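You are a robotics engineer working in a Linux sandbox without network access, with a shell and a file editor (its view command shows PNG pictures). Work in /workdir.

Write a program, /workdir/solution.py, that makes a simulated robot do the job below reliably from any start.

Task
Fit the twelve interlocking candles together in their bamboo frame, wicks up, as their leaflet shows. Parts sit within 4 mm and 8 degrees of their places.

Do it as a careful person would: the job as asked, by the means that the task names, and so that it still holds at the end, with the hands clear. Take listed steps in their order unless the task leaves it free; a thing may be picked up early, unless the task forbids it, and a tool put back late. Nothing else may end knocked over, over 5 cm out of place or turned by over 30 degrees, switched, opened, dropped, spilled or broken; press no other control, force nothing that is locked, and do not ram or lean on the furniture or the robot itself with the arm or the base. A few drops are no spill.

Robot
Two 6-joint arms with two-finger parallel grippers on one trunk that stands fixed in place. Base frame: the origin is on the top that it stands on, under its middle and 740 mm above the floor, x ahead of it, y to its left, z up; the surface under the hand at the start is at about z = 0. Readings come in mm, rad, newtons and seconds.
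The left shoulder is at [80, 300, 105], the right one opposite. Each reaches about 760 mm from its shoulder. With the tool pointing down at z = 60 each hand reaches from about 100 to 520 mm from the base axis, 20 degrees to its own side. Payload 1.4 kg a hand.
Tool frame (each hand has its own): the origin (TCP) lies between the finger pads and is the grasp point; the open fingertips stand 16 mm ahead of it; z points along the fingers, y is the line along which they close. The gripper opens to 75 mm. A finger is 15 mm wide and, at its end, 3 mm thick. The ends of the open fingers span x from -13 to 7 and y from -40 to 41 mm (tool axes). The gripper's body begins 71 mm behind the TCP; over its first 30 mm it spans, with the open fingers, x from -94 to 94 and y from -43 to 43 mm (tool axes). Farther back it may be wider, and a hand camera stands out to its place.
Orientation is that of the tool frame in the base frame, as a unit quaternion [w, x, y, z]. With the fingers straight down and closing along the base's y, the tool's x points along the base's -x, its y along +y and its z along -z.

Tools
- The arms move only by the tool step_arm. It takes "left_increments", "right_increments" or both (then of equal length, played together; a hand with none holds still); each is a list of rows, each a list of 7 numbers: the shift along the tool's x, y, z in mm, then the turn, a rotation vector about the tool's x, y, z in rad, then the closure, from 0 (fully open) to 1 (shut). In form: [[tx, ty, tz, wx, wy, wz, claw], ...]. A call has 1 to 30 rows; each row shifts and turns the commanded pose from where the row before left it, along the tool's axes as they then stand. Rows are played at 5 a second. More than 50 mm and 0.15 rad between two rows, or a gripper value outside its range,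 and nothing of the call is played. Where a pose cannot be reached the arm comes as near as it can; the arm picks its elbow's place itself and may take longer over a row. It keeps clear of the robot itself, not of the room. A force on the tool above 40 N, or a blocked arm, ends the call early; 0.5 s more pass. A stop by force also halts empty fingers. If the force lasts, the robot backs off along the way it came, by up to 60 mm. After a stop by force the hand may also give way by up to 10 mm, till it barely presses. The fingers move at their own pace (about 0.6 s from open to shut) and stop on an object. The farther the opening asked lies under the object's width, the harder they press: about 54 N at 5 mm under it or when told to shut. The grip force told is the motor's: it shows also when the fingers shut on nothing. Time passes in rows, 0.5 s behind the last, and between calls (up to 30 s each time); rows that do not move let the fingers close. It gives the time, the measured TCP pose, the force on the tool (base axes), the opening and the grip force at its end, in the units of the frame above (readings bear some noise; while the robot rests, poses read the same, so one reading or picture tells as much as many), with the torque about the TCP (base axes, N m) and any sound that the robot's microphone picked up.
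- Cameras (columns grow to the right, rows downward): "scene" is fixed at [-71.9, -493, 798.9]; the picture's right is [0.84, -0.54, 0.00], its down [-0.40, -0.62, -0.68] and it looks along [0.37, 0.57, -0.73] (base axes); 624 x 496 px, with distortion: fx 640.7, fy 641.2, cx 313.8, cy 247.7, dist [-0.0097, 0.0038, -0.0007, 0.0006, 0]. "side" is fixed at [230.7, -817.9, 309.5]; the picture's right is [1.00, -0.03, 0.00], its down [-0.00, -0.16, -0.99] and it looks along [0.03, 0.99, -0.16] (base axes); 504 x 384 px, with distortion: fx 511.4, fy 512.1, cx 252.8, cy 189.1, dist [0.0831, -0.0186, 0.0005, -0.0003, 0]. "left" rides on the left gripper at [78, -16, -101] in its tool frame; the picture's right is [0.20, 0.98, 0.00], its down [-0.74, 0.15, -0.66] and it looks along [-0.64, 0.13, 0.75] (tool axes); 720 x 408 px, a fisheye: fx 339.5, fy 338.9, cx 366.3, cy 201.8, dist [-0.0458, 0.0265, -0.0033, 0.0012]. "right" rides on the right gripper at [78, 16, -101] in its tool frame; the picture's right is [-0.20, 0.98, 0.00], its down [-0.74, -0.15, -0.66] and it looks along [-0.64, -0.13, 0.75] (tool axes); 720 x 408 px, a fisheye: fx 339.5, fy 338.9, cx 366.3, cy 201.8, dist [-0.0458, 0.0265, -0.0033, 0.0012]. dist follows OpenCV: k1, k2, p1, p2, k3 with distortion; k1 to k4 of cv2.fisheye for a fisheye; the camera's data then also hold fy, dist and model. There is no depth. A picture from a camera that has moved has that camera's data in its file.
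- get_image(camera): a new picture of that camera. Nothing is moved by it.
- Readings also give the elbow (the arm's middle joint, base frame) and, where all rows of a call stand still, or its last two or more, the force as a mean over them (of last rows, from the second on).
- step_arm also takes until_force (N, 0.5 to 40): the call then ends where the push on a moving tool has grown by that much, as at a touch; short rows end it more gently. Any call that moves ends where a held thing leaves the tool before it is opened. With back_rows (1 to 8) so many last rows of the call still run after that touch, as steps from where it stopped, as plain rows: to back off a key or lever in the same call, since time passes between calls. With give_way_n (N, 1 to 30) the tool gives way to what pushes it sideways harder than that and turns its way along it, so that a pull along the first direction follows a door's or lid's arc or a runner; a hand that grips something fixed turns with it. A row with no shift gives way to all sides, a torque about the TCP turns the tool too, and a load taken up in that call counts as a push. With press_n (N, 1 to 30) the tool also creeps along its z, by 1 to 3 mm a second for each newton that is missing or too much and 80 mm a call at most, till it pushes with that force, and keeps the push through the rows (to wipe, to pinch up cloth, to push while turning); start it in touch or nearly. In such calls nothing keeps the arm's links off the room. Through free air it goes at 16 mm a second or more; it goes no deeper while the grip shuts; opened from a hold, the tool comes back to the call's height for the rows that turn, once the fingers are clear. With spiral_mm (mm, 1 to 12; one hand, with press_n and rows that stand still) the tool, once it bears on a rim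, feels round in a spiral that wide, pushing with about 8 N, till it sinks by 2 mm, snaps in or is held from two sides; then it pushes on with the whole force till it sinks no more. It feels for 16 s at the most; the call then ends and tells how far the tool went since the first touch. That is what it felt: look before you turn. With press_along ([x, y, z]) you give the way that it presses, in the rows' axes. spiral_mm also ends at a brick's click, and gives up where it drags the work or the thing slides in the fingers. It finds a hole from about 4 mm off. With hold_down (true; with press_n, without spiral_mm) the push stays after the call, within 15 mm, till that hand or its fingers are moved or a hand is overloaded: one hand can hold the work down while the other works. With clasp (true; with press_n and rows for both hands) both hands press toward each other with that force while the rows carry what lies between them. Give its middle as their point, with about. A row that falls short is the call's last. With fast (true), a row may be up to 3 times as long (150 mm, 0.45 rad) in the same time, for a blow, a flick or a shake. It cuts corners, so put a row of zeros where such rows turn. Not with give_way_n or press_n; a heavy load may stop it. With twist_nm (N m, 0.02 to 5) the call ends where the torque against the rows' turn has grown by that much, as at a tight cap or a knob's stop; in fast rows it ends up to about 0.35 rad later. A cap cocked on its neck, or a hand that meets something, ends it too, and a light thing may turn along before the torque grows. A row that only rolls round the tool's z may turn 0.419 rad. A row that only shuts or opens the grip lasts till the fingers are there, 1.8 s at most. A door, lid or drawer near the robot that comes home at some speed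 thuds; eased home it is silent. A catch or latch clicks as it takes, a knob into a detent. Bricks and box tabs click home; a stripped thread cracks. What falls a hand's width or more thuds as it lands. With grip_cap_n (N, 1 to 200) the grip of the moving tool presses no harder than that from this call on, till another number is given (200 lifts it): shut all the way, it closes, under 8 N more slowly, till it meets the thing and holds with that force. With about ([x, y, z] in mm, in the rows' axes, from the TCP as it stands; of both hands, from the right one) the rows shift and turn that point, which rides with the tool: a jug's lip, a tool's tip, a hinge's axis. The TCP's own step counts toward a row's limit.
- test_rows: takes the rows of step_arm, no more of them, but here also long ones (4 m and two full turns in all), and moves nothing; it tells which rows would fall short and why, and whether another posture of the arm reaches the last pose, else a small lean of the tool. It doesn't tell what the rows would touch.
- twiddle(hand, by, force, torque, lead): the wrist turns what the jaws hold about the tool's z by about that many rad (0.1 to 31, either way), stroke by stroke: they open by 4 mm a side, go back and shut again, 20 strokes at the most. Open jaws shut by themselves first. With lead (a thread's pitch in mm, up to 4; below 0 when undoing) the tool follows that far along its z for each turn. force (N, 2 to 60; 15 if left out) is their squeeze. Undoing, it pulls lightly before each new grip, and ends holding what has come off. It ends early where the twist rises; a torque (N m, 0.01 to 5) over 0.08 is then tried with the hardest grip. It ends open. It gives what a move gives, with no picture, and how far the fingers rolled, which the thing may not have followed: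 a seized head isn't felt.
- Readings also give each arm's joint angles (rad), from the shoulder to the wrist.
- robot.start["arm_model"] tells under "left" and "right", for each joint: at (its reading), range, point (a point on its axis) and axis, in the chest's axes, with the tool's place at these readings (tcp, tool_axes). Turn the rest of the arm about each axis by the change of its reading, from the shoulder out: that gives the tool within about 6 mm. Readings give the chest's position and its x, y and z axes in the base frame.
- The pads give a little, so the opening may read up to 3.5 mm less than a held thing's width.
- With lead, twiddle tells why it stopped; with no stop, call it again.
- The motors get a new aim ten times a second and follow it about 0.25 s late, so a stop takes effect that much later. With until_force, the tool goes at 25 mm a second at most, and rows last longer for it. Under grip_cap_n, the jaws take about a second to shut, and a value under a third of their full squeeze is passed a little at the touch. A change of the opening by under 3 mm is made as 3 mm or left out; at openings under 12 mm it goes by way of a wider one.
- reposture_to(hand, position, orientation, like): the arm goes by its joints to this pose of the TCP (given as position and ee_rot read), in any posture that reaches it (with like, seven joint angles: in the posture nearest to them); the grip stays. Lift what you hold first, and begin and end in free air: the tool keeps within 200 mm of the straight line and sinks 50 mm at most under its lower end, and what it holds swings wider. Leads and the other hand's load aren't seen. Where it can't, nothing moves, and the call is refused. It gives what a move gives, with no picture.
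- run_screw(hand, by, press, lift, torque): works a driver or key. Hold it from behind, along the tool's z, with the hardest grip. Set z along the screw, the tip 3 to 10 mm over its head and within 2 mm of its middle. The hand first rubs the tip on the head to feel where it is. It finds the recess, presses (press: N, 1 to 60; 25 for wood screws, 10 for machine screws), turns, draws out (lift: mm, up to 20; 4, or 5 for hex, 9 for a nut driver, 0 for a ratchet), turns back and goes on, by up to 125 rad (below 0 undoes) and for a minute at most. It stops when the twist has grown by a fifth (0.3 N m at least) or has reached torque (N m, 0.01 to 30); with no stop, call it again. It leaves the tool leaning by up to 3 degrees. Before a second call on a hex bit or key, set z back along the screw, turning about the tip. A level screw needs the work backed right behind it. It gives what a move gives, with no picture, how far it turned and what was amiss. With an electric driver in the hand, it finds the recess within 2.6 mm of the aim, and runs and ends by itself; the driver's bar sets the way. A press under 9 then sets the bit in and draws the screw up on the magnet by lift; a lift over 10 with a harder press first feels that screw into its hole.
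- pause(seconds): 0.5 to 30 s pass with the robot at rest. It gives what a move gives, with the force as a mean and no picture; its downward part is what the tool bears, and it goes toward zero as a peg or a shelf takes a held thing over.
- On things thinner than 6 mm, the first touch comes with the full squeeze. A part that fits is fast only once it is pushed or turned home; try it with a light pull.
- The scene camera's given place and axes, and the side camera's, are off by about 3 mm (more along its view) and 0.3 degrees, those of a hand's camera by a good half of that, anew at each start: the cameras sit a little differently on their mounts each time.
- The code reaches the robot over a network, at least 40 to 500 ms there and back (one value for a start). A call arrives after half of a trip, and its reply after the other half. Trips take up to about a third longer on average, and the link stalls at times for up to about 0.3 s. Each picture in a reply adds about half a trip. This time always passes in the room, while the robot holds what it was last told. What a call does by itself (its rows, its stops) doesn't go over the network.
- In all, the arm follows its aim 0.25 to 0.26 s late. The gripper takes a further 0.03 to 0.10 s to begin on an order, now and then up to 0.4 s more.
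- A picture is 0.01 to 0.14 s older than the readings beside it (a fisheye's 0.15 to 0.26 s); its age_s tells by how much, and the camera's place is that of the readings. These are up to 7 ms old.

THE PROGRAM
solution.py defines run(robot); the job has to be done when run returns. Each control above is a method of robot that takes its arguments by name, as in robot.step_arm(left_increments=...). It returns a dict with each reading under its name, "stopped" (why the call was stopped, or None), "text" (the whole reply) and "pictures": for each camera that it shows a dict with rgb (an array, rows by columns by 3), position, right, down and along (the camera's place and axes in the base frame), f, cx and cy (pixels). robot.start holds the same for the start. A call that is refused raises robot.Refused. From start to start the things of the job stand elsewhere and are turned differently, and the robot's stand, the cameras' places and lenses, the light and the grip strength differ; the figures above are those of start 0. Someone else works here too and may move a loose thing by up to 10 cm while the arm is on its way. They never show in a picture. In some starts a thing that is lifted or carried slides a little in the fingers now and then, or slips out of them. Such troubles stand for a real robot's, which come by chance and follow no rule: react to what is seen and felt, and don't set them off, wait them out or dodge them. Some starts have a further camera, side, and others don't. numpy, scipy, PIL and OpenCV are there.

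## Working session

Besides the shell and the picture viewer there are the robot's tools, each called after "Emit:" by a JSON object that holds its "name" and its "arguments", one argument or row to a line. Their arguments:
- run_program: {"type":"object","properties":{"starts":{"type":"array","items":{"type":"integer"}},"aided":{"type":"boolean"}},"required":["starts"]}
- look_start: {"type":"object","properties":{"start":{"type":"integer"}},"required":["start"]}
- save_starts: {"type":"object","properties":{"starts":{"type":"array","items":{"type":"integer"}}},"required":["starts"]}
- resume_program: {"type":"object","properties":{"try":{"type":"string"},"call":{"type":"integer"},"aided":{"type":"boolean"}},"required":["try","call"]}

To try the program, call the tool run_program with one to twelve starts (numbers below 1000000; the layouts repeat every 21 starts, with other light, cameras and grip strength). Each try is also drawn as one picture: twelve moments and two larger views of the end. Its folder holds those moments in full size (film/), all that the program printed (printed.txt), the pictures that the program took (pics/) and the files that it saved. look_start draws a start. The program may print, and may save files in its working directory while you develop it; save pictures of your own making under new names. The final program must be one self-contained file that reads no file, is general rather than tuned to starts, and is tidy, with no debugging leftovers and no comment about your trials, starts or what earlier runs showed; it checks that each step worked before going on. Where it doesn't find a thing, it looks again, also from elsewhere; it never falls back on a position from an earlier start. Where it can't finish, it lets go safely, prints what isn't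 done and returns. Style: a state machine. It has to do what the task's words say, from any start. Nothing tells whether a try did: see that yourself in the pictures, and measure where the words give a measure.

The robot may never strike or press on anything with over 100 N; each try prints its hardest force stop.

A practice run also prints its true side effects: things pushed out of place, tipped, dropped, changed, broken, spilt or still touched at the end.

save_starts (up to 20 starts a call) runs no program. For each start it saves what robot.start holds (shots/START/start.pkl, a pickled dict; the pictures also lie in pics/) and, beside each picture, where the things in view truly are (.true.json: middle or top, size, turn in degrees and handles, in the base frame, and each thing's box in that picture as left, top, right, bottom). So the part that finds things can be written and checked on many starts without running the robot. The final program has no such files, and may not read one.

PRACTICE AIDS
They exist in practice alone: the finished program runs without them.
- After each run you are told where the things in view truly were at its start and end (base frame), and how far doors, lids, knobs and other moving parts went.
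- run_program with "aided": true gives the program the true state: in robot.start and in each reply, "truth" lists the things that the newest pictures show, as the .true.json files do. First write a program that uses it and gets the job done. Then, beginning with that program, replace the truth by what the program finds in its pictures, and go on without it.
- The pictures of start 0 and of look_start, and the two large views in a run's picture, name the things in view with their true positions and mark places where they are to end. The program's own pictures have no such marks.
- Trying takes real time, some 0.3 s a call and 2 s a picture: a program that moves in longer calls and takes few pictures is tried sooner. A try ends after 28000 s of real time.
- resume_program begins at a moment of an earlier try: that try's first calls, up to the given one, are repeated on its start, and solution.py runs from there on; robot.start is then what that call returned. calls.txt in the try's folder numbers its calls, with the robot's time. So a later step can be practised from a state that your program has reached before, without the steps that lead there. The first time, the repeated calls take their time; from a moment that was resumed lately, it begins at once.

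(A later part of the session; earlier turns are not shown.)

```bash
cd /workdir && cat src/b_parts.py src/c_view.py
```

```text
# ---------------------------------------------------------------- the parts

PITCH, HALF, HEIGHT = 36.0, 17.43, 33.6
# A knob and a socket: how far its centre is from the candle's, its radius, and half the width of its neck.
KNOB, SOCKET = (23.57, 4.32, 3.0), (12.42, 5.42, 4.1)
KNOB_RADIUS = KNOB[1]
FRAME_OUTER, FRAME_INNER, FRAME_HEIGHT, FRAME_FLOOR = (84.2, 66.3), (72.62, 54.56), 25.5, 14.0

# The leaflet's picture from above, row by row, which is also the order of its steps. The sides are
# right, up, left, down: a knob (+1), a socket (-1) or flat (0), and its place along x or y.
CANDLES = {
    "yellow": ((+1, -1.8), (0, 0.0), (0, 0.0), (+1, 0.0)),
    "white": ((+1, -1.8), (0, 0.0), (-1, -1.8), (-1, -1.8)),
    "grey": ((-1, 1.8), (0, 0.0), (-1, -1.8), (+1, 1.8)),
    "purple": ((0, 0.0), (0, 0.0), (+1, 1.8), (+1, 1.8)),
    "teal": ((-1, 0.0), (-1, 0.0), (0, 0.0), (-1, 1.8)),
    "pink": ((-1, 1.8), (+1, -1.8), (+1, 0.0), (+1, 1.8)),
    "green": ((+1, -1.8), (-1, 1.8), (+1, 1.8), (+1, -1.8)),
    "orange": ((0, 0.0), (-1, 1.8), (-1, -1.8), (-1, 0.0)),
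    "blue": ((+1, -1.8), (+1, 1.8), (0, 0.0), (0, 0.0)),
    "brown": ((-1, 1.8), (-1, 1.8), (-1, -1.8), (0, 0.0)),
    "red": ((+1, 0.0), (-1, -1.8), (+1, 1.8), (0, 0.0)),
    "black": ((0, 0.0), (+1, 0.0), (-1, 0.0), (0, 0.0)),
}
ORDER = list(CANDLES)


def slot(name):
    """A candle's place in the frame's own axes."""
    row, column = divmod(ORDER.index(name), 4)
    return pose(((column - 1.5) * PITCH, (1 - row) * PITCH, FRAME_FLOOR))


def about_middle(p, turned):
    """A candle's pose after it is turned about its middle, in its own axes."""
    return p @ pose(HEIGHT / 2 * UP) @ turned @ pose(-HEIGHT / 2 * UP)


# The turns that take a block onto itself, and turns that with these come within some degrees of every other.
BLOCK_TURNS = [face @ turn("z", quarter * math.pi / 2) for quarter in range(4) for face in
               [*(turn("x", side * math.pi / 2) for side in range(4)), turn("y", math.pi / 2), turn("y", -math.pi / 2)]]
BLOCK_TUMBLES = [pose(axes=rotation(np.array([x, y, 0]) * DEG)) @ turn("z", spin * DEG)
                 for x in range(-44, 45, 11) for y in range(-44, 45, 11) if math.hypot(x, y) < 48
                 for spin in range(0, 90, 10)]


def line_points(a, b, spacing):
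    """Points along a straight edge, kept off its ends, and the edge's direction at each."""
    a, b = np.array(a, float), np.array(b, float)
    length = np.linalg.norm(b - a)
    margin = min(0.9, length / 2) / length
    share = np.linspace(margin, 1 - margin, max(1, int(length / spacing)))
    return a + share[:, None] * (b - a), np.tile((b - a) / length, (len(share), 1))


class Shape:
    """A solid in its own axes: points on its edges, and a test of what lies inside it."""

    def __init__(self, edges):
        self.points, self.tangents = (np.vstack(part) for part in zip(*edges))
        self.top = self.points[self.points[:, 2] > self.points[:, 2].max() - 0.01]

    def edge_points(self, eye):
        return self.points, self.tangents

    def hides(self, eye, points):
        """Which points lie behind this solid, seen from the eye (all in its own axes)."""
        rays = eye - points
        length = np.linalg.norm(rays, axis=1)
        rays = rays / length[:, None]
        with np.errstate(divide="ignore", invalid="ignore"):
            first, second = (self.box[0] - points) / rays, (self.box[1] - points) / rays
        enter = np.maximum(np.nanmax(np.minimum(first, second), axis=1), 0.0)
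        leave = np.minimum(np.nanmin(np.maximum(first, second), axis=1), length)
        near = np.flatnonzero(leave > enter)
        hidden = np.zeros(len(points), bool)
        if len(near):
            along = enter[near, None] + (leave - enter)[near, None] * np.linspace(0, 1, self.probes)
            hidden[near] = (self.distance(points[near, None] + along[..., None] * rays[near, None]) < -0.15).any(axis=1)
        return hidden


class CandleShape(Shape):
    probes, radius = 24, 34.0

    def __init__(self, sides):
        self.sides, self.knobs = sides, []
        flat, outline = [], []
        for index, (kind, offset) in enumerate(sides):
            axes = rotation(UP * index * math.pi / 2)[:2, :2]
            along = offset if index in (0, 3) else -offset
            corners = [(HALF, -HALF), (HALF, HALF)]
            if kind:
                at, radius, neck = KNOB if kind > 0 else SOCKET
                span = math.pi - math.asin(neck / radius)
                angle = np.linspace(-span, span, 19)
                arc = np.c_[at + kind * radius * np.cos(angle), along + radius * np.sin(angle)]
                flat.append((arc[1:-1] @ axes.T, np.c_[-kind * np.sin(angle), np.cos(angle)][1:-1] @ axes.T))
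                corners[1:1] = [(HALF, along - neck), (HALF, along + neck)]
                outline.append(np.vstack([corners[:2], arc, corners[2:3]]) @ axes.T)
                if kind > 0:
                    self.knobs.append(axes @ (at, along))
            else:
                outline.append(np.array(corners[:1]) @ axes.T)
            flat += [line_points(axes @ a, axes @ b, 1.5) for a, b in zip(corners[::2], corners[1::2])]
        self.outline = np.vstack(outline)
        self.rim, self.rim_tangents = (np.vstack(part) for part in zip(*flat))
        edges = [(np.c_[self.rim, np.full(len(self.rim), z)], np.c_[self.rim_tangents, np.zeros(len(self.rim))])
                 for z in (HEIGHT, 0.0)]
        edges += [line_points((x, y, 0), (x, y, HEIGHT), 2.5) for x in (-HALF, HALF) for y in (-HALF, HALF)]
        super().__init__(edges)
        self.box = np.array([np.r_[self.outline.min(axis=0), 0.0], np.r_[self.outline.max(axis=0), HEIGHT]])
        face = np.array([(x, y, HEIGHT) for x in (-14, -9, -4, 4, 9, 14) for y in (-14, -9, -4, 4, 9, 14)])
        sunk = UP * (HALF - HEIGHT / 2)
        self.swatches = np.vstack([apply(about_middle(np.eye(4), turned), face + sunk * (abs(turned[2, 2]) < 0.5))
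                                   for turned in BLOCK_TURNS[:6]])
        self.swatch_normals = np.repeat([turned[:3, 2] for turned in BLOCK_TURNS[:6]], len(face), axis=0)
        inside = np.zeros((801, 801), np.uint8)
        cv2.fillPoly(inside, [np.round((self.outline + 40) * 160).astype(np.int32)], 1, shift=4)
        depths = ndimage.distance_transform_edt(1 - inside) - ndimage.distance_transform_edt(inside)
        self.field = np.float32(depths / 10 + 0.05)
        self.rests = [self.grounded(turned) for turned in (np.eye(4), turn("x", math.pi), *self.side_rests())]

    def side_rests(self):
        """The turns that lay the candle down on a side, or on a knob and a corner, with its wick toward +x."""
        hull = cv2.convexHull(np.float32(self.outline))[:, 0]
        for a, b in zip(hull, np.roll(hull, -1, axis=0)):
            if np.linalg.norm(b - a) > 8:
                x, y = a - (a @ unit(b - a)) * unit(b - a)
                yield turn("y", math.pi / 2) @ turn("z", -math.atan2(y, x))

    def grounded(self, turned):
        """The pose, turned like this, in which the candle touches the table with its middle over the origin."""
        x, y, _ = apply(turned, HEIGHT / 2 * UP)
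        return pose((-x, -y, -apply(turned, self.points)[:, 2].min())) @ turned

    def edge_points(self, eye):
        """The fixed edges, and the lines along which the eye's rays graze the knobs."""
        edges = [(self.points, self.tangents)]
        for centre in self.knobs:
            way = eye[:2] - centre
            if np.linalg.norm(way) > 2 * KNOB_RADIUS:
                for sign in (-1, 1):
                    angle = math.atan2(way[1], way[0]) + sign * math.acos(KNOB_RADIUS / np.linalg.norm(way))
                    out = np.array([math.cos(angle), math.sin(angle)])
                    if out @ unit(centre) > -0.55:
                        x, y = centre + KNOB_RADIUS * out
                        edges.append(line_points((x, y, 0), (x, y, HEIGHT), 2.5))
        return tuple(np.vstack(part) for part in zip(*edges))

    def distance(self, points):
        """Roughly how far the points lie outside the candle; below zero inside."""
        flat = np.clip(points[..., :2], -40, 40)
        cell = np.round((flat + 40) * 10).astype(int)
        beside = self.field[cell[..., 1], cell[..., 0]] + np.linalg.norm(points[..., :2] - flat, axis=-1)
        return np.maximum(beside, np.abs(points[..., 2] - HEIGHT / 2) - HEIGHT / 2)


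class FrameShape(Shape):
    probes, radius = 40, 109.0

    def __init__(self):
        edges = []
        for (x, y), low in ((FRAME_OUTER, 0.0), (FRAME_INNER, FRAME_FLOOR)):
            corners = [(x, -y), (x, y), (-x, y), (-x, -y)]
            for a, b in zip(corners, corners[1:] + corners[:1]):
                edges += [line_points((*a, z), (*b, z), 2.2) for z in (FRAME_HEIGHT, low)]
                edges.append(line_points((*a, low), (*a, FRAME_HEIGHT), 3.0))
        super().__init__(edges)
        self.box = np.array([(-FRAME_OUTER[0], -FRAME_OUTER[1], 0.0), (*FRAME_OUTER, FRAME_HEIGHT)])
        self.swatches = np.array([(x, y, FRAME_HEIGHT) for x in np.linspace(-78, 78, 12) for y in (-60, 60)])
        self.swatch_normals = np.tile(UP, (len(self.swatches), 1))

    def distance(self, points):
        flat, z = np.abs(points[..., :2]), points[..., 2]
        outside = np.maximum((flat - FRAME_OUTER).max(axis=-1), np.abs(z - FRAME_HEIGHT / 2) - FRAME_HEIGHT / 2)
        return np.maximum(outside, np.minimum((FRAME_INNER - flat).min(axis=-1), z - FRAME_FLOOR))


# A finger's cross-sections in the tool's axes: z, the x of its back edge, and its thickness.
FINGER_FRONT, FINGER_TIP = 6.7, 15.6
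FINGER = ((FINGER_TIP, -5.0, 2.7), (-11.5, -28.0, 7.5), (-32.0, -48.0, 16.0), (-52.7, -94.0, 24.7),
          (-70.0, -94.0, 24.7))


class FingersShape(Shape):
    """Both fingers at one opening, as far as their outline shows in the hand's own camera."""
    radius = 0.0

    def __init__(self, opening):
        edges = []
        for sign in (-1, 1):
            outer = [(FINGER_FRONT, sign * (opening / 2 + thickness), z) for z, _, thickness in FINGER[:4]]
            pad = [(x, sign * opening / 2, z) for z, x, _ in FINGER[:2]]
            lines = [*zip(outer, outer[1:]), pad, (pad[0], (FINGER_FRONT, *pad[0][1:]))]
            edges += [line_points(a, b, 1.5) for a, b in lines]
        super().__init__(edges)
        self.box = np.zeros((2, 3))


class Body:
    """A part, and where it is believed to be in the base frame (None while it is not found).

    told_from is the distance from which it was last told from the other parts and from its other turns.
    A tumbled candle may lie in any way; the others stand upright."""

    def __init__(self, name, shape, where=None):
        self.name, self.shape, self.pose = name, shape, where
        self.told_from, self.tumbled = math.inf, False

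    def at(self, where):
        return Body(self.name, self.shape, where)

    def middle(self):
        return apply(self.pose, (0, 0, self.shape.box[1, 2] / 2))

    def distance(self, points):
        return self.shape.distance(apply(inverse(self.pose), points))

    def hides(self, eye, points):
        """Which points lie behind this body, seen from the eye."""
        way, rays = self.middle() - eye, unit(points - eye)
        if not len(points) or np.linalg.norm(way - (rays @ way)[:, None] * rays, axis=1).min() > self.shape.radius:
            return np.zeros(len(points), bool)
        into = inverse(self.pose)
        return self.shape.hides(apply(into, eye), apply(into, points))


# ---------------------------------------------------------------- pictures and edge fits

TINT_AXES = np.array([[1 / 3, 1, -0.5], [1 / 3, -1, -0.5], [1 / 3, 0, 1]], np.float32)
CELL = 4.0
TABLE_XS, TABLE_YS = np.arange(-60.0, 760, CELL), np.arange(-520.0, 600, CELL)


def level_grid(xs, ys, z):
    return np.stack(np.broadcast_arrays(np.asarray(xs, float)[:, None], np.asarray(ys, float), z), -1)


def sample(image, pixels):
    """The image's values at these pixels (an array of any shape by 2)."""
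    flat = pixels.reshape(-1, 2).astype(np.float32)
    count = len(flat)
    flat = np.vstack([flat, np.zeros((-count % 512 or 512, 2), np.float32)]).reshape(-1, 512, 2)
    values = cv2.remap(image, flat, None, cv2.INTER_LINEAR, borderMode=cv2.BORDER_REPLICATE)
    return values.reshape(-1, *image.shape[2:])[:count].reshape(pixels.shape[:-1] + image.shape[2:])


class View:
    """One picture with its camera."""

    def __init__(self, picture):
        self.image = picture["rgb"].astype(np.float32)
        self.pose = pose(picture["position"], np.array([picture["right"], picture["down"], picture["along"]], float).T)
        self.focal = np.array([picture["f"], picture.get("fy", picture["f"])], float)
        self.centre = np.array([picture["cx"], picture["cy"]], float)
        self.fisheye = picture.get("model") == "fisheye"
        self.dist = np.array(picture.get("dist", [0.0] * 5), float)
        self.plan_key = self.plan = None
        self.usable = np.zeros(self.image.shape[:2], np.uint8)
        self.usable[3:-3, 3:-3] = 1
        if self.fisheye:
            rows, columns = np.indices(self.usable.shape)
            self.usable[np.hypot(columns - self.centre[0], rows - self.centre[1]) > 1.02 * self.focal[0]] = 0

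    @property
    def eye(self):
        return self.pose[:3, 3]

    def shrunk(self, scale):
        """The same view with the picture's size scaled down by this factor."""
        small, scale = copy.copy(self), min(scale, 1.0)
        vars(small).pop("response", None)
        small.image = cv2.resize(self.image, None, fx=scale, fy=scale, interpolation=cv2.INTER_AREA)
        small.usable = cv2.resize(self.usable, small.image.shape[1::-1], interpolation=cv2.INTER_NEAREST)
        small.focal, small.centre = self.focal * scale, (self.centre + 0.5) * scale - 0.5
        return small

    def pixels_of(self, local):
        """Pixels of points given in the camera's own axes."""
        x, y, z = local[..., 0], local[..., 1], local[..., 2]
        k = self.dist
        if self.fisheye:
            radius = np.hypot(x, y) + 1e-9
            angle = np.minimum(np.arctan2(radius, z), 1.5)
            a2 = angle * angle
            gain = angle * (1 + a2 * (k[0] + a2 * (k[1] + a2 * (k[2] + a2 * k[3])))) / radius
            return np.stack([x * gain, y * gain], -1) * self.focal + self.centre
        z = np.maximum(z, 0.5 * np.hypot(x, y) + 1e-9)
        x, y = x / z, y / z
        r2 = x * x + y * y
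        gain = 1 + r2 * (k[0] + r2 * (k[1] + r2 * k[4]))
        return np.stack([x * gain + 2 * k[2] * x * y + k[3] * (r2 + 2 * x * x),
                         y * gain + 2 * k[3] * x * y + k[2] * (r2 + 2 * y * y)], -1) * self.focal + self.centre

    def project(self, points):
        return self.pixels_of((points - self.eye) @ self.pose[:3, :3])

    def rays(self, pixels):
        matrix = np.array([[self.focal[0], 0, self.centre[0]], [0, self.focal[1], self.centre[1]], [0, 0, 1]])
        undistort = cv2.fisheye.undistortPoints if self.fisheye else cv2.undistortPoints
        flat = undistort(np.asarray(pixels, float).reshape(-1, 1, 2), matrix, self.dist).reshape(-1, 2)
        return unit(np.c_[flat, np.ones(len(flat))] @ self.pose[:3, :3].T)

    def on_level(self, pixels, z):
        """Where the pixels' rays meet the level plane at this height."""
        rays = self.rays(pixels)
        return self.eye + rays * ((z - self.eye[2]) / np.minimum(rays[:, 2:], -1e-3))

    def mask_gripper(self, opening):
        """Leaves out what the hand's own gripper covers. The camera's pose has to be in the tool's axes."""
        pieces = [[(x, y, z) for x in np.linspace(-94, FINGER_FRONT, 5)
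                   for y in np.linspace(-1, 1, 9) * (opening / 2 + 25) for z in (-66, -90)]]
        for sign in (-1, 1):
            rings = [[(x, sign * (opening / 2 + y), z) for x in (back, FINGER_FRONT) for y in (0, thickness)]
                     for z, back, thickness in FINGER]
            pieces += [a + b for a, b in zip(rings, rings[1:])]
        covered = np.zeros_like(self.usable)
        for piece in pieces:
            cv2.fillConvexPoly(covered, cv2.convexHull(self.project(np.array(piece)).astype(np.int32)), 1)
        self.usable[cv2.dilate(covered, np.ones((9, 9), np.uint8)) > 0] = 0

    def shows(self, pixels):
        """Which pixels lie in the picture, clear of the camera's own gripper."""
        column = np.clip(np.round(pixels[..., 0]), 0, self.usable.shape[1] - 1).astype(int)
        row = np.clip(np.round(pixels[..., 1]), 0, self.usable.shape[0] - 1).astype(int)
        return self.usable[row, column] > 0

    def tint(self):
        """Each pixel's colour against the table's: brightness, red over green, blue over both (all as logarithms)."""
        tint = np.log(cv2.GaussianBlur(self.image, (0, 0), 1.2) + 10) @ TINT_AXES
        pixels = self.project(level_grid(np.arange(80, 500, 6), np.arange(-120, 420, 6), 0.0))
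        seen = sample(tint, pixels)[self.shows(pixels)]
        table = np.array([5.0, -0.07, -0.14], np.float32)
        for width in (0.1, 0.07, 0.05, 0.04, 0.04):
            weight = np.exp(-0.5 * (((seen - table) / (0.45, width, 1.5 * width)) ** 2).sum(axis=1))
            table = (weight @ seen + table) / (weight.sum() + 1)
        return tint - table.astype(np.float32)

    def from_above(self, level):
        """The tints over the table's cells at this height, and which of the cells show well."""
        key = (level, self.pose.tobytes())
        if self.plan_key != key:
            pixels = self.project(level_grid(TABLE_XS, TABLE_YS, level))
            near = np.hypot(TABLE_XS[:, None] - self.eye[0], TABLE_YS - self.eye[1]) < 60 + 1.5 * self.eye[2]
            self.plan_key, self.plan = key, (sample(self.tint, pixels), self.shows(pixels) & near)
        return self.plan

    def response(self):
        """For each of eight directions, how well each pixel passes for an edge across it: about -0.3 to 0.7."""
        soft = cv2.GaussianBlur(self.image, (0, 0), 1.3)
        across, down = cv2.Sobel(soft, -1, 1, 0) / 8, cv2.Sobel(soft, -1, 0, 1) / 8
        xx, xy, yy = (np.einsum("rck,rck->rc", a, b) for a, b in ((across, across), (across, down), (down, down)))
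        maps = []
        for angle in np.arange(8) * math.pi / 8:
            c, s = math.cos(angle), math.sin(angle)
            power = np.maximum(c * c * xx + 2 * c * s * xy + s * s * yy, 0)
            size = np.sqrt(power)
            maps.append((size / (size + 5) * (power / (xx + yy + 1e-6)) ** 2 - 0.25) * self.usable)
        return np.array(maps, np.float16)


def visible_edges(view, body, others):
    """The body's edge points (own axes) that the view shows, with their tangents."""
    points, tangents = body.shape.edge_points(apply(inverse(body.pose), view.eye))
    world = apply(body.pose, points)
    ahead = unit(world - view.eye)
    crosswise = np.linalg.norm(np.cross(ahead, tangents @ body.pose[:3, :3].T), axis=1) > 0.25
    keep = view.shows(view.project(world)) & crosswise
    for other in [body] + [b for b in others if b is not body]:
        keep[keep] = ~other.hides(view.eye, world[keep])
    return points[keep], tangents[keep]


def image_edges(view, body, points, tangents):
    """Pixels of edge points, the edge's normal there, and how far a shift of the point moves it along that normal."""
    world = apply(body.pose, points)
    pixels = view.project(world)
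    slopes = (view.project(world[:, None] + 0.05 * np.eye(3)) - pixels[:, None]) / 0.05
    along = unit(np.einsum("nk,nkd->nd", tangents @ body.pose[:3, :3].T, slopes))
    normals = np.c_[along[:, 1], -along[:, 0]]
    return world, pixels, normals, np.einsum("nkd,nd->nk", slopes, normals)


def find_edges(view, pixels, normals, reach):
    """Looks along each normal for the likeliest colour step. Gives its offset in pixels and its strength, 0 to 1."""
    steps = np.arange(-reach - 3, reach + 3.01, 0.5)
    sideways = np.c_[-normals[:, 1], normals[:, 0]]
    line = pixels[:, None] + steps[:, None] * normals[:, None]
    profile = sum(sample(view.image, line + shift * sideways[:, None]) for shift in (-1.0, 0.0, 1.0)) / 3
    slope = np.linalg.norm(ndimage.gaussian_filter1d(profile, 1.3, axis=1, order=1), axis=2) * 2
    before, middle, after = slope[:, :-2], slope[:, 1:-1], slope[:, 2:]
    offsets = steps[1:-1] + 0.25 * (before - after) / np.minimum(before - 2 * middle + after, -1e-6)
    strength = middle ** 2 / (middle ** 2 + 6.0 ** 2)
    peak = (middle >= before) & (middle > after) & (np.abs(offsets) <= reach)
    nearness = np.exp(-0.5 * np.minimum((offsets / (0.6 * reach)) ** 2, 50))
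    merit = np.where(peak, strength * middle ** 0.25 * nearness, 0.0)
    best = merit.argmax(axis=1)[:, None]
    pick = lambda values: np.take_along_axis(values, best, axis=1)[:, 0]
    found = pick(merit) > 0
    return np.where(found, pick(offsets), 0.0), np.where(found, pick(strength), 0.0)


def spread(shift, tilt, yaw=None, rise=None):
    """The covariance of a pose that may be off by so much: along x, y, z and about x, y, z."""
    return np.diag([shift, shift, shift if rise is None else rise, tilt, tilt, tilt if yaw is None else yaw]) ** 2


def standing(shift, yaw):
    return spread(shift, 0.0, yaw, 0.0)


FIXED = np.zeros((6, 6))
FINE, MIDDLING, WIDE = (3, 2, 2, 1.5, 1.5), (5, 4, 3, 2, 1.5), (12, 12, 8, 8, 6, 4, 3, 2, 1.5, 1.5)


class Fit:
    """Moves bodies and the camera until the bodies' edges lie on the picture's.

    The priors are the poses expected of the bodies and, last, of the camera, and the covariance is theirs.
    Afterwards support[name] is the share of a body's visible edge points that lie on an edge and count[name]
    their number; pull and stiffness tell what the picture adds to the priors.
    """

    def __init__(self, view, bodies, covariance, priors=None, others=(), reaches=FINE):
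        self.view, self.bodies = view, bodies
        movers = bodies + [view]
        priors = priors or [mover.pose for mover in movers]
        identity = np.eye(len(covariance))
        for index, reach in enumerate(reaches):
            if index in (0, len(reaches) - 2):
                edges = [visible_edges(view, body, bodies + list(others)) for body in bodies]
            jacobian, offsets, strength, owner = self.measure(edges, reach)
            to_priors = np.concatenate([difference(prior, mover.pose) for prior, mover in zip(priors, movers)])
            misfit = offsets
            for cut in (1.5 * reach, reach, 0.6 * reach):
                weighted = jacobian.T * (strength * np.maximum(1 - (misfit / cut) ** 2, 0) ** 2 / (0.4 * reach) ** 2)
                normal = weighted @ jacobian
                step = np.linalg.solve(identity + covariance @ normal, to_priors + covariance @ (weighted @ offsets))
                misfit = offsets - jacobian @ step
            for mover, part in zip(movers, step.reshape(-1, 6)):
                mover.pose = nudged(mover.pose, part)
        self.pull = weighted @ misfit
        self.stiffness = np.linalg.solve(identity + normal @ covariance, normal)
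        on_edge = (np.abs(misfit) < 0.7) * np.minimum(2 * strength, 1)
        self.count = {body.name: int((owner == i).sum()) for i, body in enumerate(bodies)}
        self.support = {body.name: float(on_edge[owner == i].sum() / max(self.count[body.name], 1))
                        for i, body in enumerate(bodies)}

    def measure(self, edges, reach):
        view, parts = self.view, []
        for index, (body, (points, tangents)) in enumerate(zip(self.bodies, edges)):
            world, pixels, normals, slopes = image_edges(view, body, points, tangents)
            jacobian = np.zeros((len(points), 6 * len(self.bodies) + 6))
            jacobian[:, 6 * index:6 * index + 6] = np.c_[slopes, np.cross(world - body.pose[:3, 3], slopes)]
            jacobian[:, -6:] = -np.c_[slopes, np.cross(world - view.eye, slopes)]
            parts.append((jacobian, pixels, normals, np.full(len(points), index)))
        jacobian, pixels, normals, owner = (np.concatenate(part) for part in zip(*parts))
        if not len(owner):
            return jacobian, np.zeros(0), np.zeros(0), owner
        return (jacobian, *find_edges(view, pixels, normals, reach), owner)
```

```bash
cd /workdir && cat src/e_find.py
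```

```text
# ---------------------------------------------------------------- finding parts in a picture

# Each part's colour against the table's, as View.tint tells it.
COLOURS = {
    "yellow": (-0.2, 0.27, -0.78), "white": (0.22, 0.08, 0.03), "grey": (-0.38, 0.01, 0.15),
    "purple": (-0.15, 0.28, 0.22), "teal": (-0.25, -0.44, 0.37), "pink": (0.0, 0.36, -0.02),
    "green": (-0.5, -0.07, -0.33), "orange": (-0.3, 0.53, -0.66), "blue": (-0.35, -0.16, 0.56),
    "brown": (-0.64, 0.32, -0.26), "red": (-0.55, 0.75, -0.32), "black": (-0.92, 0.08, 0.08),
    "frame": (-0.33, 0.31, -0.46),
}
SHADE = np.array([-1.0, 0.05, -0.2], np.float32)
BLOCK = CandleShape([(0, 0.0)] * 4)
LYING_MIDDLE = 20.0


class Match(collections.namedtuple("Match", "body support count")):
    """A body fitted to a picture, the share of its visible edge points that lie on an edge there, and their number."""

    @property
    def evidence(self):
        return self.count * (self.support - 0.45)


NO_MATCH = Match(None, 0.0, 1000)


def best_match(matches):
    return max([NO_MATCH, *matches], key=lambda match: match.evidence)


def likeness(tint, name, shade=0.0):
    """How well these colours pass for the part's, 0 to 1. They may be darker by the shade, and glare pales them."""
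    colour = np.array(COLOURS[name], np.float32)
    off, depth = tint - colour, np.linalg.norm(colour[1:])
    off = off - np.clip(-off[..., :1], 0.0, shade) * SHADE * (1, *[min(1.0, 1.1 + colour[0])] * 2)
    along = off[..., 1:] @ colour[1:] / depth
    across = (off[..., 1] * colour[2] - off[..., 2] * colour[1]) / depth
    return np.exp(-0.5 * ((off[..., 0] / 0.33) ** 2 + (along / (0.03 + 0.26 * depth)) ** 2
                          + (across / (0.04 + 0.09 * depth)) ** 2))


def is_table(tint):
    brightness, red, blue = np.moveaxis(tint, -1, 0)
    return (np.abs(brightness + 0.15) < 0.65) & (np.abs(red + 0.015) < 0.06) & (np.abs(blue + 0.02) < 0.14)


def in_sight(view, points, bodies):
    """Which points the view shows, with none of the bodies in front of them."""
    keep = view.shows(view.project(points))
    for body in bodies:
        keep[keep] = ~body.hides(view.eye, points[keep])
    return keep


def colour_match(view, body, others=()):
    """How well what shows of the body's upper faces has its colour, 0 to 1; undecided if too little of them shows."""
    points = apply(body.pose, body.shape.swatches[body.shape.swatch_normals @ body.pose[2, :3] > 0.55])
    points = points[in_sight(view, points, [body, *others])]
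    if len(points) < 5:
        return 0.11
    return float(np.percentile(likeness(sample(view.tint, view.project(points)), body.name, 0.6), 65))


def shows_whole(view, body, others=()):
    """Whether enough of the body shows to tell it from others, and its turn: of a candle, the whole top."""
    return in_sight(view, apply(body.pose, body.shape.top), others).mean() > (0.5 if body.name == "frame" else 0.94)


def slide(view, body, radius, others=(), plane=np.eye(3)[:2]):
    """Shifts the body in a plane, within the radius, to where its edges match best. Gives that score and the body."""
    points, tangents = visible_edges(view, body, others)
    if len(points) < 30:
        return 0.0, None
    stride = 1.7 * np.linalg.norm(body.middle() - view.eye) / view.focal[0]
    span = np.arange(-round(radius / stride), round(radius / stride) + 1) * stride
    shifts = level_grid(span, span, 0.0).reshape(-1, 3)[:, :2] @ plane
    shifts = shifts[np.linalg.norm(shifts, axis=1) <= radius + stride / 2]
    rows, columns = view.usable.shape
    thin = 1 + len(points) // 200
    world, pixels, normals, _ = image_edges(view, body, points[::thin], tangents[::thin])
    slopes = view.project(world[:, None] + np.eye(3)) - pixels[:, None]
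    moved = (pixels[:, None] + 0.5 + shifts @ slopes).astype(np.int32)
    direction = np.round(np.arctan2(normals[:, 1], normals[:, 0]) * 8 / math.pi).astype(np.int32) % 8
    row, column = np.clip(moved[..., 1], 0, rows - 1), np.clip(moved[..., 0], 0, columns - 1)
    cells = (direction[:, None] * rows + row) * columns + column
    scores = thin * view.response.ravel()[cells].sum(axis=0, dtype=np.float32)
    return scores.max(), body.at(pose(shifts[scores.argmax()]) @ body.pose)


def search(view, body, yaws, radius, others=()):
    """The body turned by one of the yaws and shifted within the radius, so that its edges match the picture best."""
    slides = [slide(view, body.at(nudged(body.pose, (0, 0, 0, 0, 0, yaw))), radius, others) for yaw in yaws]
    return max([(0.0, None), *slides], key=lambda option: option[0])[1]


def fitted(view, body, covariance, others=(), prior=None, reaches=MIDDLING):
    """The match of the body alone, from near where it is."""
    found = body.at(body.pose)
    priors = [body.pose if prior is None else prior, view.pose]
    fit = Fit(view, [found], block_diag(covariance, FIXED), priors, others, reaches)
    return Match(found, fit.support[body.name], fit.count[body.name])


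def confirm(view, body, others=(), loose=1.0, least=0.1):
    """The match of a body that rests near where it is, if it has at least so much of its colour."""
    match = body and fitted(view, body, spread(4.0, 1.5 * DEG * loose, 5 * DEG, 4.0 * loose), others)
    return match if match and colour_match(view, match.body, others) > least else NO_MATCH


def track(view, body, others=(), loose=1.0):
    """The match of the body near its expected pose."""
    best = NO_MATCH
    for radius in (0.0, 9.0 * min(loose, 2.0)) if np.linalg.norm(body.middle() - view.eye) < 480 else ():
        start = search(view, body, np.array([-5, 0, 5]) * DEG, radius, others) if radius else body
        match = confirm(view, start, others, loose, 0.003)
        if match.support > max(best.support + 0.03, 0.7 - 0.15 * min(match.count / 150, 1)) and match.count >= 60:
            best = match
        if best.support > 0.8:
            break
    return best


def colour_spots(view, names, within=None):
    """Places where the picture has a big enough patch of these parts' colours, best first.

    They lie within these cells of the table; if none are given, they have bare table round them."""
    size, level = (21, FRAME_HEIGHT) if "frame" in names else (7, HEIGHT)
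    tint, shown = view.from_above(level)
    like = np.max([likeness(tint, name) for name in names], axis=0) * (shown if within is None else shown & within)
    share = cv2.blur(like, (size, size))
    merit = np.where(share > 0.22, 2 + share - cv2.blur(like, (3 * size, 3 * size)), 0.0)
    if within is None:
        bare = cv2.blur(np.float32(is_table(tint) & shown), (3 * size + 2, 3 * size + 2))
        merit = np.where(bare > 0.18, merit + 0.5 * bare * (merit > 0), 0.0)
    spots = []
    while len(spots) < 3 and merit.max() > 0:
        i, j = np.unravel_index(merit.argmax(), merit.shape)
        spots.append(np.array([TABLE_XS[i], TABLE_YS[j], level]))
        merit[np.hypot(TABLE_XS[:, None] - TABLE_XS[i], TABLE_YS - TABLE_YS[j]) < 6 * size] = 0
    return spots


def best_turn(view, candle, others=(), loose=1.0):
    """The best match among the candle's quarter turns on the spot."""
    roughs = [search(view, candle, (angle + np.array([-4, 0, 4])) * DEG, 3.0, others) for angle in (0, 90, 180, 270)]
    matches = [confirm(view, rough, others, loose) for rough in roughs]
    return best_match(match for match in matches if match.count >= 100)


def detect_candle(view, candle, spot, others, loose):
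    """The match of the candle standing upright near the spot, turned in any way."""
    rough = search(view, candle.at(flat_pose(*spot[:2], 0.0)), np.arange(0, 360, 7.5) * DEG, 18.0, others)
    return best_turn(view, rough, others, loose) if rough else NO_MATCH


def agreement(view, bodies, others):
    """The share of the bodies' visible edge points that lie on the picture's edges, close to where the bodies are."""
    matches = [fitted(view, body, standing(1.0, DEG), [other for other in bodies + others if other is not body],
                      reaches=FINE) for body in bodies]
    return sum(match.support * match.count for match in matches) / max(sum(match.count for match in matches), 1)


def detect_frame(view, frame, inside, spot, heading, others, loose):
    """The match of the frame near the spot, turned as the candles inside it tell, or else nearest to the heading."""
    def filling(body):
        return [candle.at(body.pose @ slot(candle.name)) for candle in inside]

    rough = search(view, frame.at(flat_pose(*spot[:2], 0.0)), np.arange(0, 180, 4) * DEG, 55.0, others)
    options = [(-math.inf, NO_MATCH)]
    for half_turn in (0.0, math.pi) if rough else ():
        found = frame.at(rough.pose @ turn("z", half_turn))
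        for radius in (20.0, 14.0) if inside else (8.0,):
            found = search(view, found, np.array([-4, -2, 0, 2, 4]) * DEG, radius, others + filling(found)) or found
        match = confirm(view, found, others + filling(found), loose)
        if match.support > 0.66 and match.count >= 100 and shows_whole(view, match.body, others):
            candles = filling(match.body)
            colours = [colour_match(view, candle, others + candles) for candle in candles]
            if sum(colours) >= 0.1 * len(colours) and agreement(view, [match.body, *candles], others) > 0.62:
                options.append((sum(colours) + 0.2 * math.cos(yaw_of(found.pose) - heading), match))
    return max(options, key=lambda option: option[0])[1]


def wick_sign(view, candle, height, others):
    """+1 if something small stands out at this height on the candle's axis, -1 if not, 0 if that place doesn't show."""
    centre = apply(candle.pose, [height * UP])
    if not in_sight(view, centre + level_grid((-2, 2), (-2, 2), 0.0).reshape(-1, 3), [candle, *others]).all():
        return 0.0
    pixels = level_grid(*[np.arange(-6, 6.1, 0.5)] * 2, 0.0)[..., :2] * view.focal / np.linalg.norm(centre - view.eye)
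    patch = np.log(sample(view.image, view.project(centre) + pixels).mean(axis=-1) + 10).astype(np.float32)
    specks = [np.abs(cv2.morphologyEx(patch, kind, np.ones((7, 7)))) for kind in (cv2.MORPH_TOPHAT, cv2.MORPH_BLACKHAT)]
    return float(np.clip(np.max(specks, axis=0)[7:18, 7:18].max() / 0.06 - 2, -1, 1))


def guess_tumbled(view, candle, middle, others):
    """Likely poses of a candle with its middle near this one: resting on something level, or leaning."""
    small = view.shrunk(np.linalg.norm(middle - view.eye) / view.focal[0])
    near = [other for other in others if other.distance(middle) < 70]
    rests = [candle.at(flat_pose(*middle[:2], yaw, middle[2] - LYING_MIDDLE) @ rest)
             for rest in candle.shape.rests for yaw in np.arange(0, 360, 10) * DEG]
    blocks = [Body(candle.name, BLOCK, about_middle(pose(middle - HEIGHT / 2 * UP), turned))
              for turned in BLOCK_TUMBLES]
    for starts in (rests, blocks):
        slides = sorted((slide(small, start, 24.0, near) for start in starts), key=lambda option: -option[0])
        roughs = (rough for _, rough in slides[:60]
                  if rough and colour_match(view, rough, near) > 0.05 and is_free(rough, near, 9))
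        matches = [fitted(view, rough, spread(6.0, 6 * DEG), near, reaches=WIDE)
                   for rough in itertools.islice(roughs, 10)]
        yield from (match.body.pose for match in sorted(matches, key=lambda match: -match.evidence)[:2])


def is_free(candle, others, depth):
    """Whether the candle reaches less than this deep into the table and into the other bodies."""
    points = apply(candle.pose, candle.shape.points[::3])
    return points[:, 2].min() > -depth and all(other.distance(points).min() > -depth for other in others)


def weigh(views, candle, others):
    """How much speaks for the candle's pose in these views together, and its match in each of them."""
    merit, matches = 0.0, [fitted(view, candle, spread(2.0, 3 * DEG), others) for view in views]
    for view, match in zip(views, matches):
        wick = wick_sign(view, match.body, HEIGHT + 2.5, others) - wick_sign(view, match.body, -2.5, others)
        merit += match.evidence + 8 * wick + 20 * colour_match(view, match.body, others)
    return merit, matches


def best_tumble(views, candle, guesses, others):
    """The matches of the best among the likeliest guesses, each in all 24 ways in which it can fill its block."""
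    likely = sorted(guesses, key=lambda where: -weigh(views, candle.at(where), others)[0])[:3]
    options = [candle.at(about_middle(where, turned)) for where in likely for turned in BLOCK_TURNS]
    weighed = [weigh(views, option, others) for option in options if is_free(option, others, 6)]
    return max(weighed, key=lambda option: option[0], default=(0.0, []))[1]


def grain_side(view, frame):
    """Above zero if the dark streak in the frame's floor lies on the side of its +y, below zero if on the other."""
    floor = apply(frame.pose, level_grid(np.arange(-55, 56), (-26, -17, -9, 9, 17, 26), FRAME_FLOOR))
    pixels = view.project(floor)
    tint = sample(view.tint, pixels)
    rows = (view.shows(pixels) & (likeness(tint, "frame") > 0.1)).all(axis=1)
    return float((tint[rows, :, 0] @ (-1, 2, -1, 1, -2, 1)).sum() / np.linalg.norm(frame.middle() - view.eye))


def find_held(view, candle, tool, hold):
    """The pose in the tool's axes of the candle between the fingers, which may have slid from this hold; or None."""
    axes, hold = block_diag(tool[:3, :3], tool[:3, :3]), between_pads(hold)
    covariance = axes @ np.diag([1.2, 0.3, 1.2, 0.25 * DEG, 0.7 * DEG, 0.25 * DEG]) ** 2 @ axes.T
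    matches = [fitted(view, candle.at(tool @ hold), covariance)]
    for swing in np.arange(-24, 25, 3) * DEG if matches[0].support < 0.72 else ():
        swung = tool @ pose(10 * UP) @ turn("y", swing) @ pose(-10 * UP) @ hold
        _, rough = slide(view, candle.at(swung), 12.0, plane=tool[:3, 0:3:2].T)
        matches += [fitted(view, rough, covariance)] if rough else []
    best = best_match(matches)
    if matches[0].support > 0.5 and best.evidence < matches[0].evidence + 8:
        return inverse(tool) @ matches[0].body.pose
    return inverse(tool) @ best.body.pose if best.support > 0.62 else None


def between_pads(hold):
    """The nearest pose, in the tool's axes, that a candle can have when the pads press on two of its sides."""
    across = np.abs(hold[1, :3]).argmax()
    axes = hold[:3, :3].copy()
    axes[1, :] = axes[:, across] = 0.0
    axes[1, across] = np.sign(hold[1, across])
    result = pose(hold[:3, 3], axes)
    result[1, 3] -= apply(result, (0, 0, HEIGHT / 2))[1]
    return result
```

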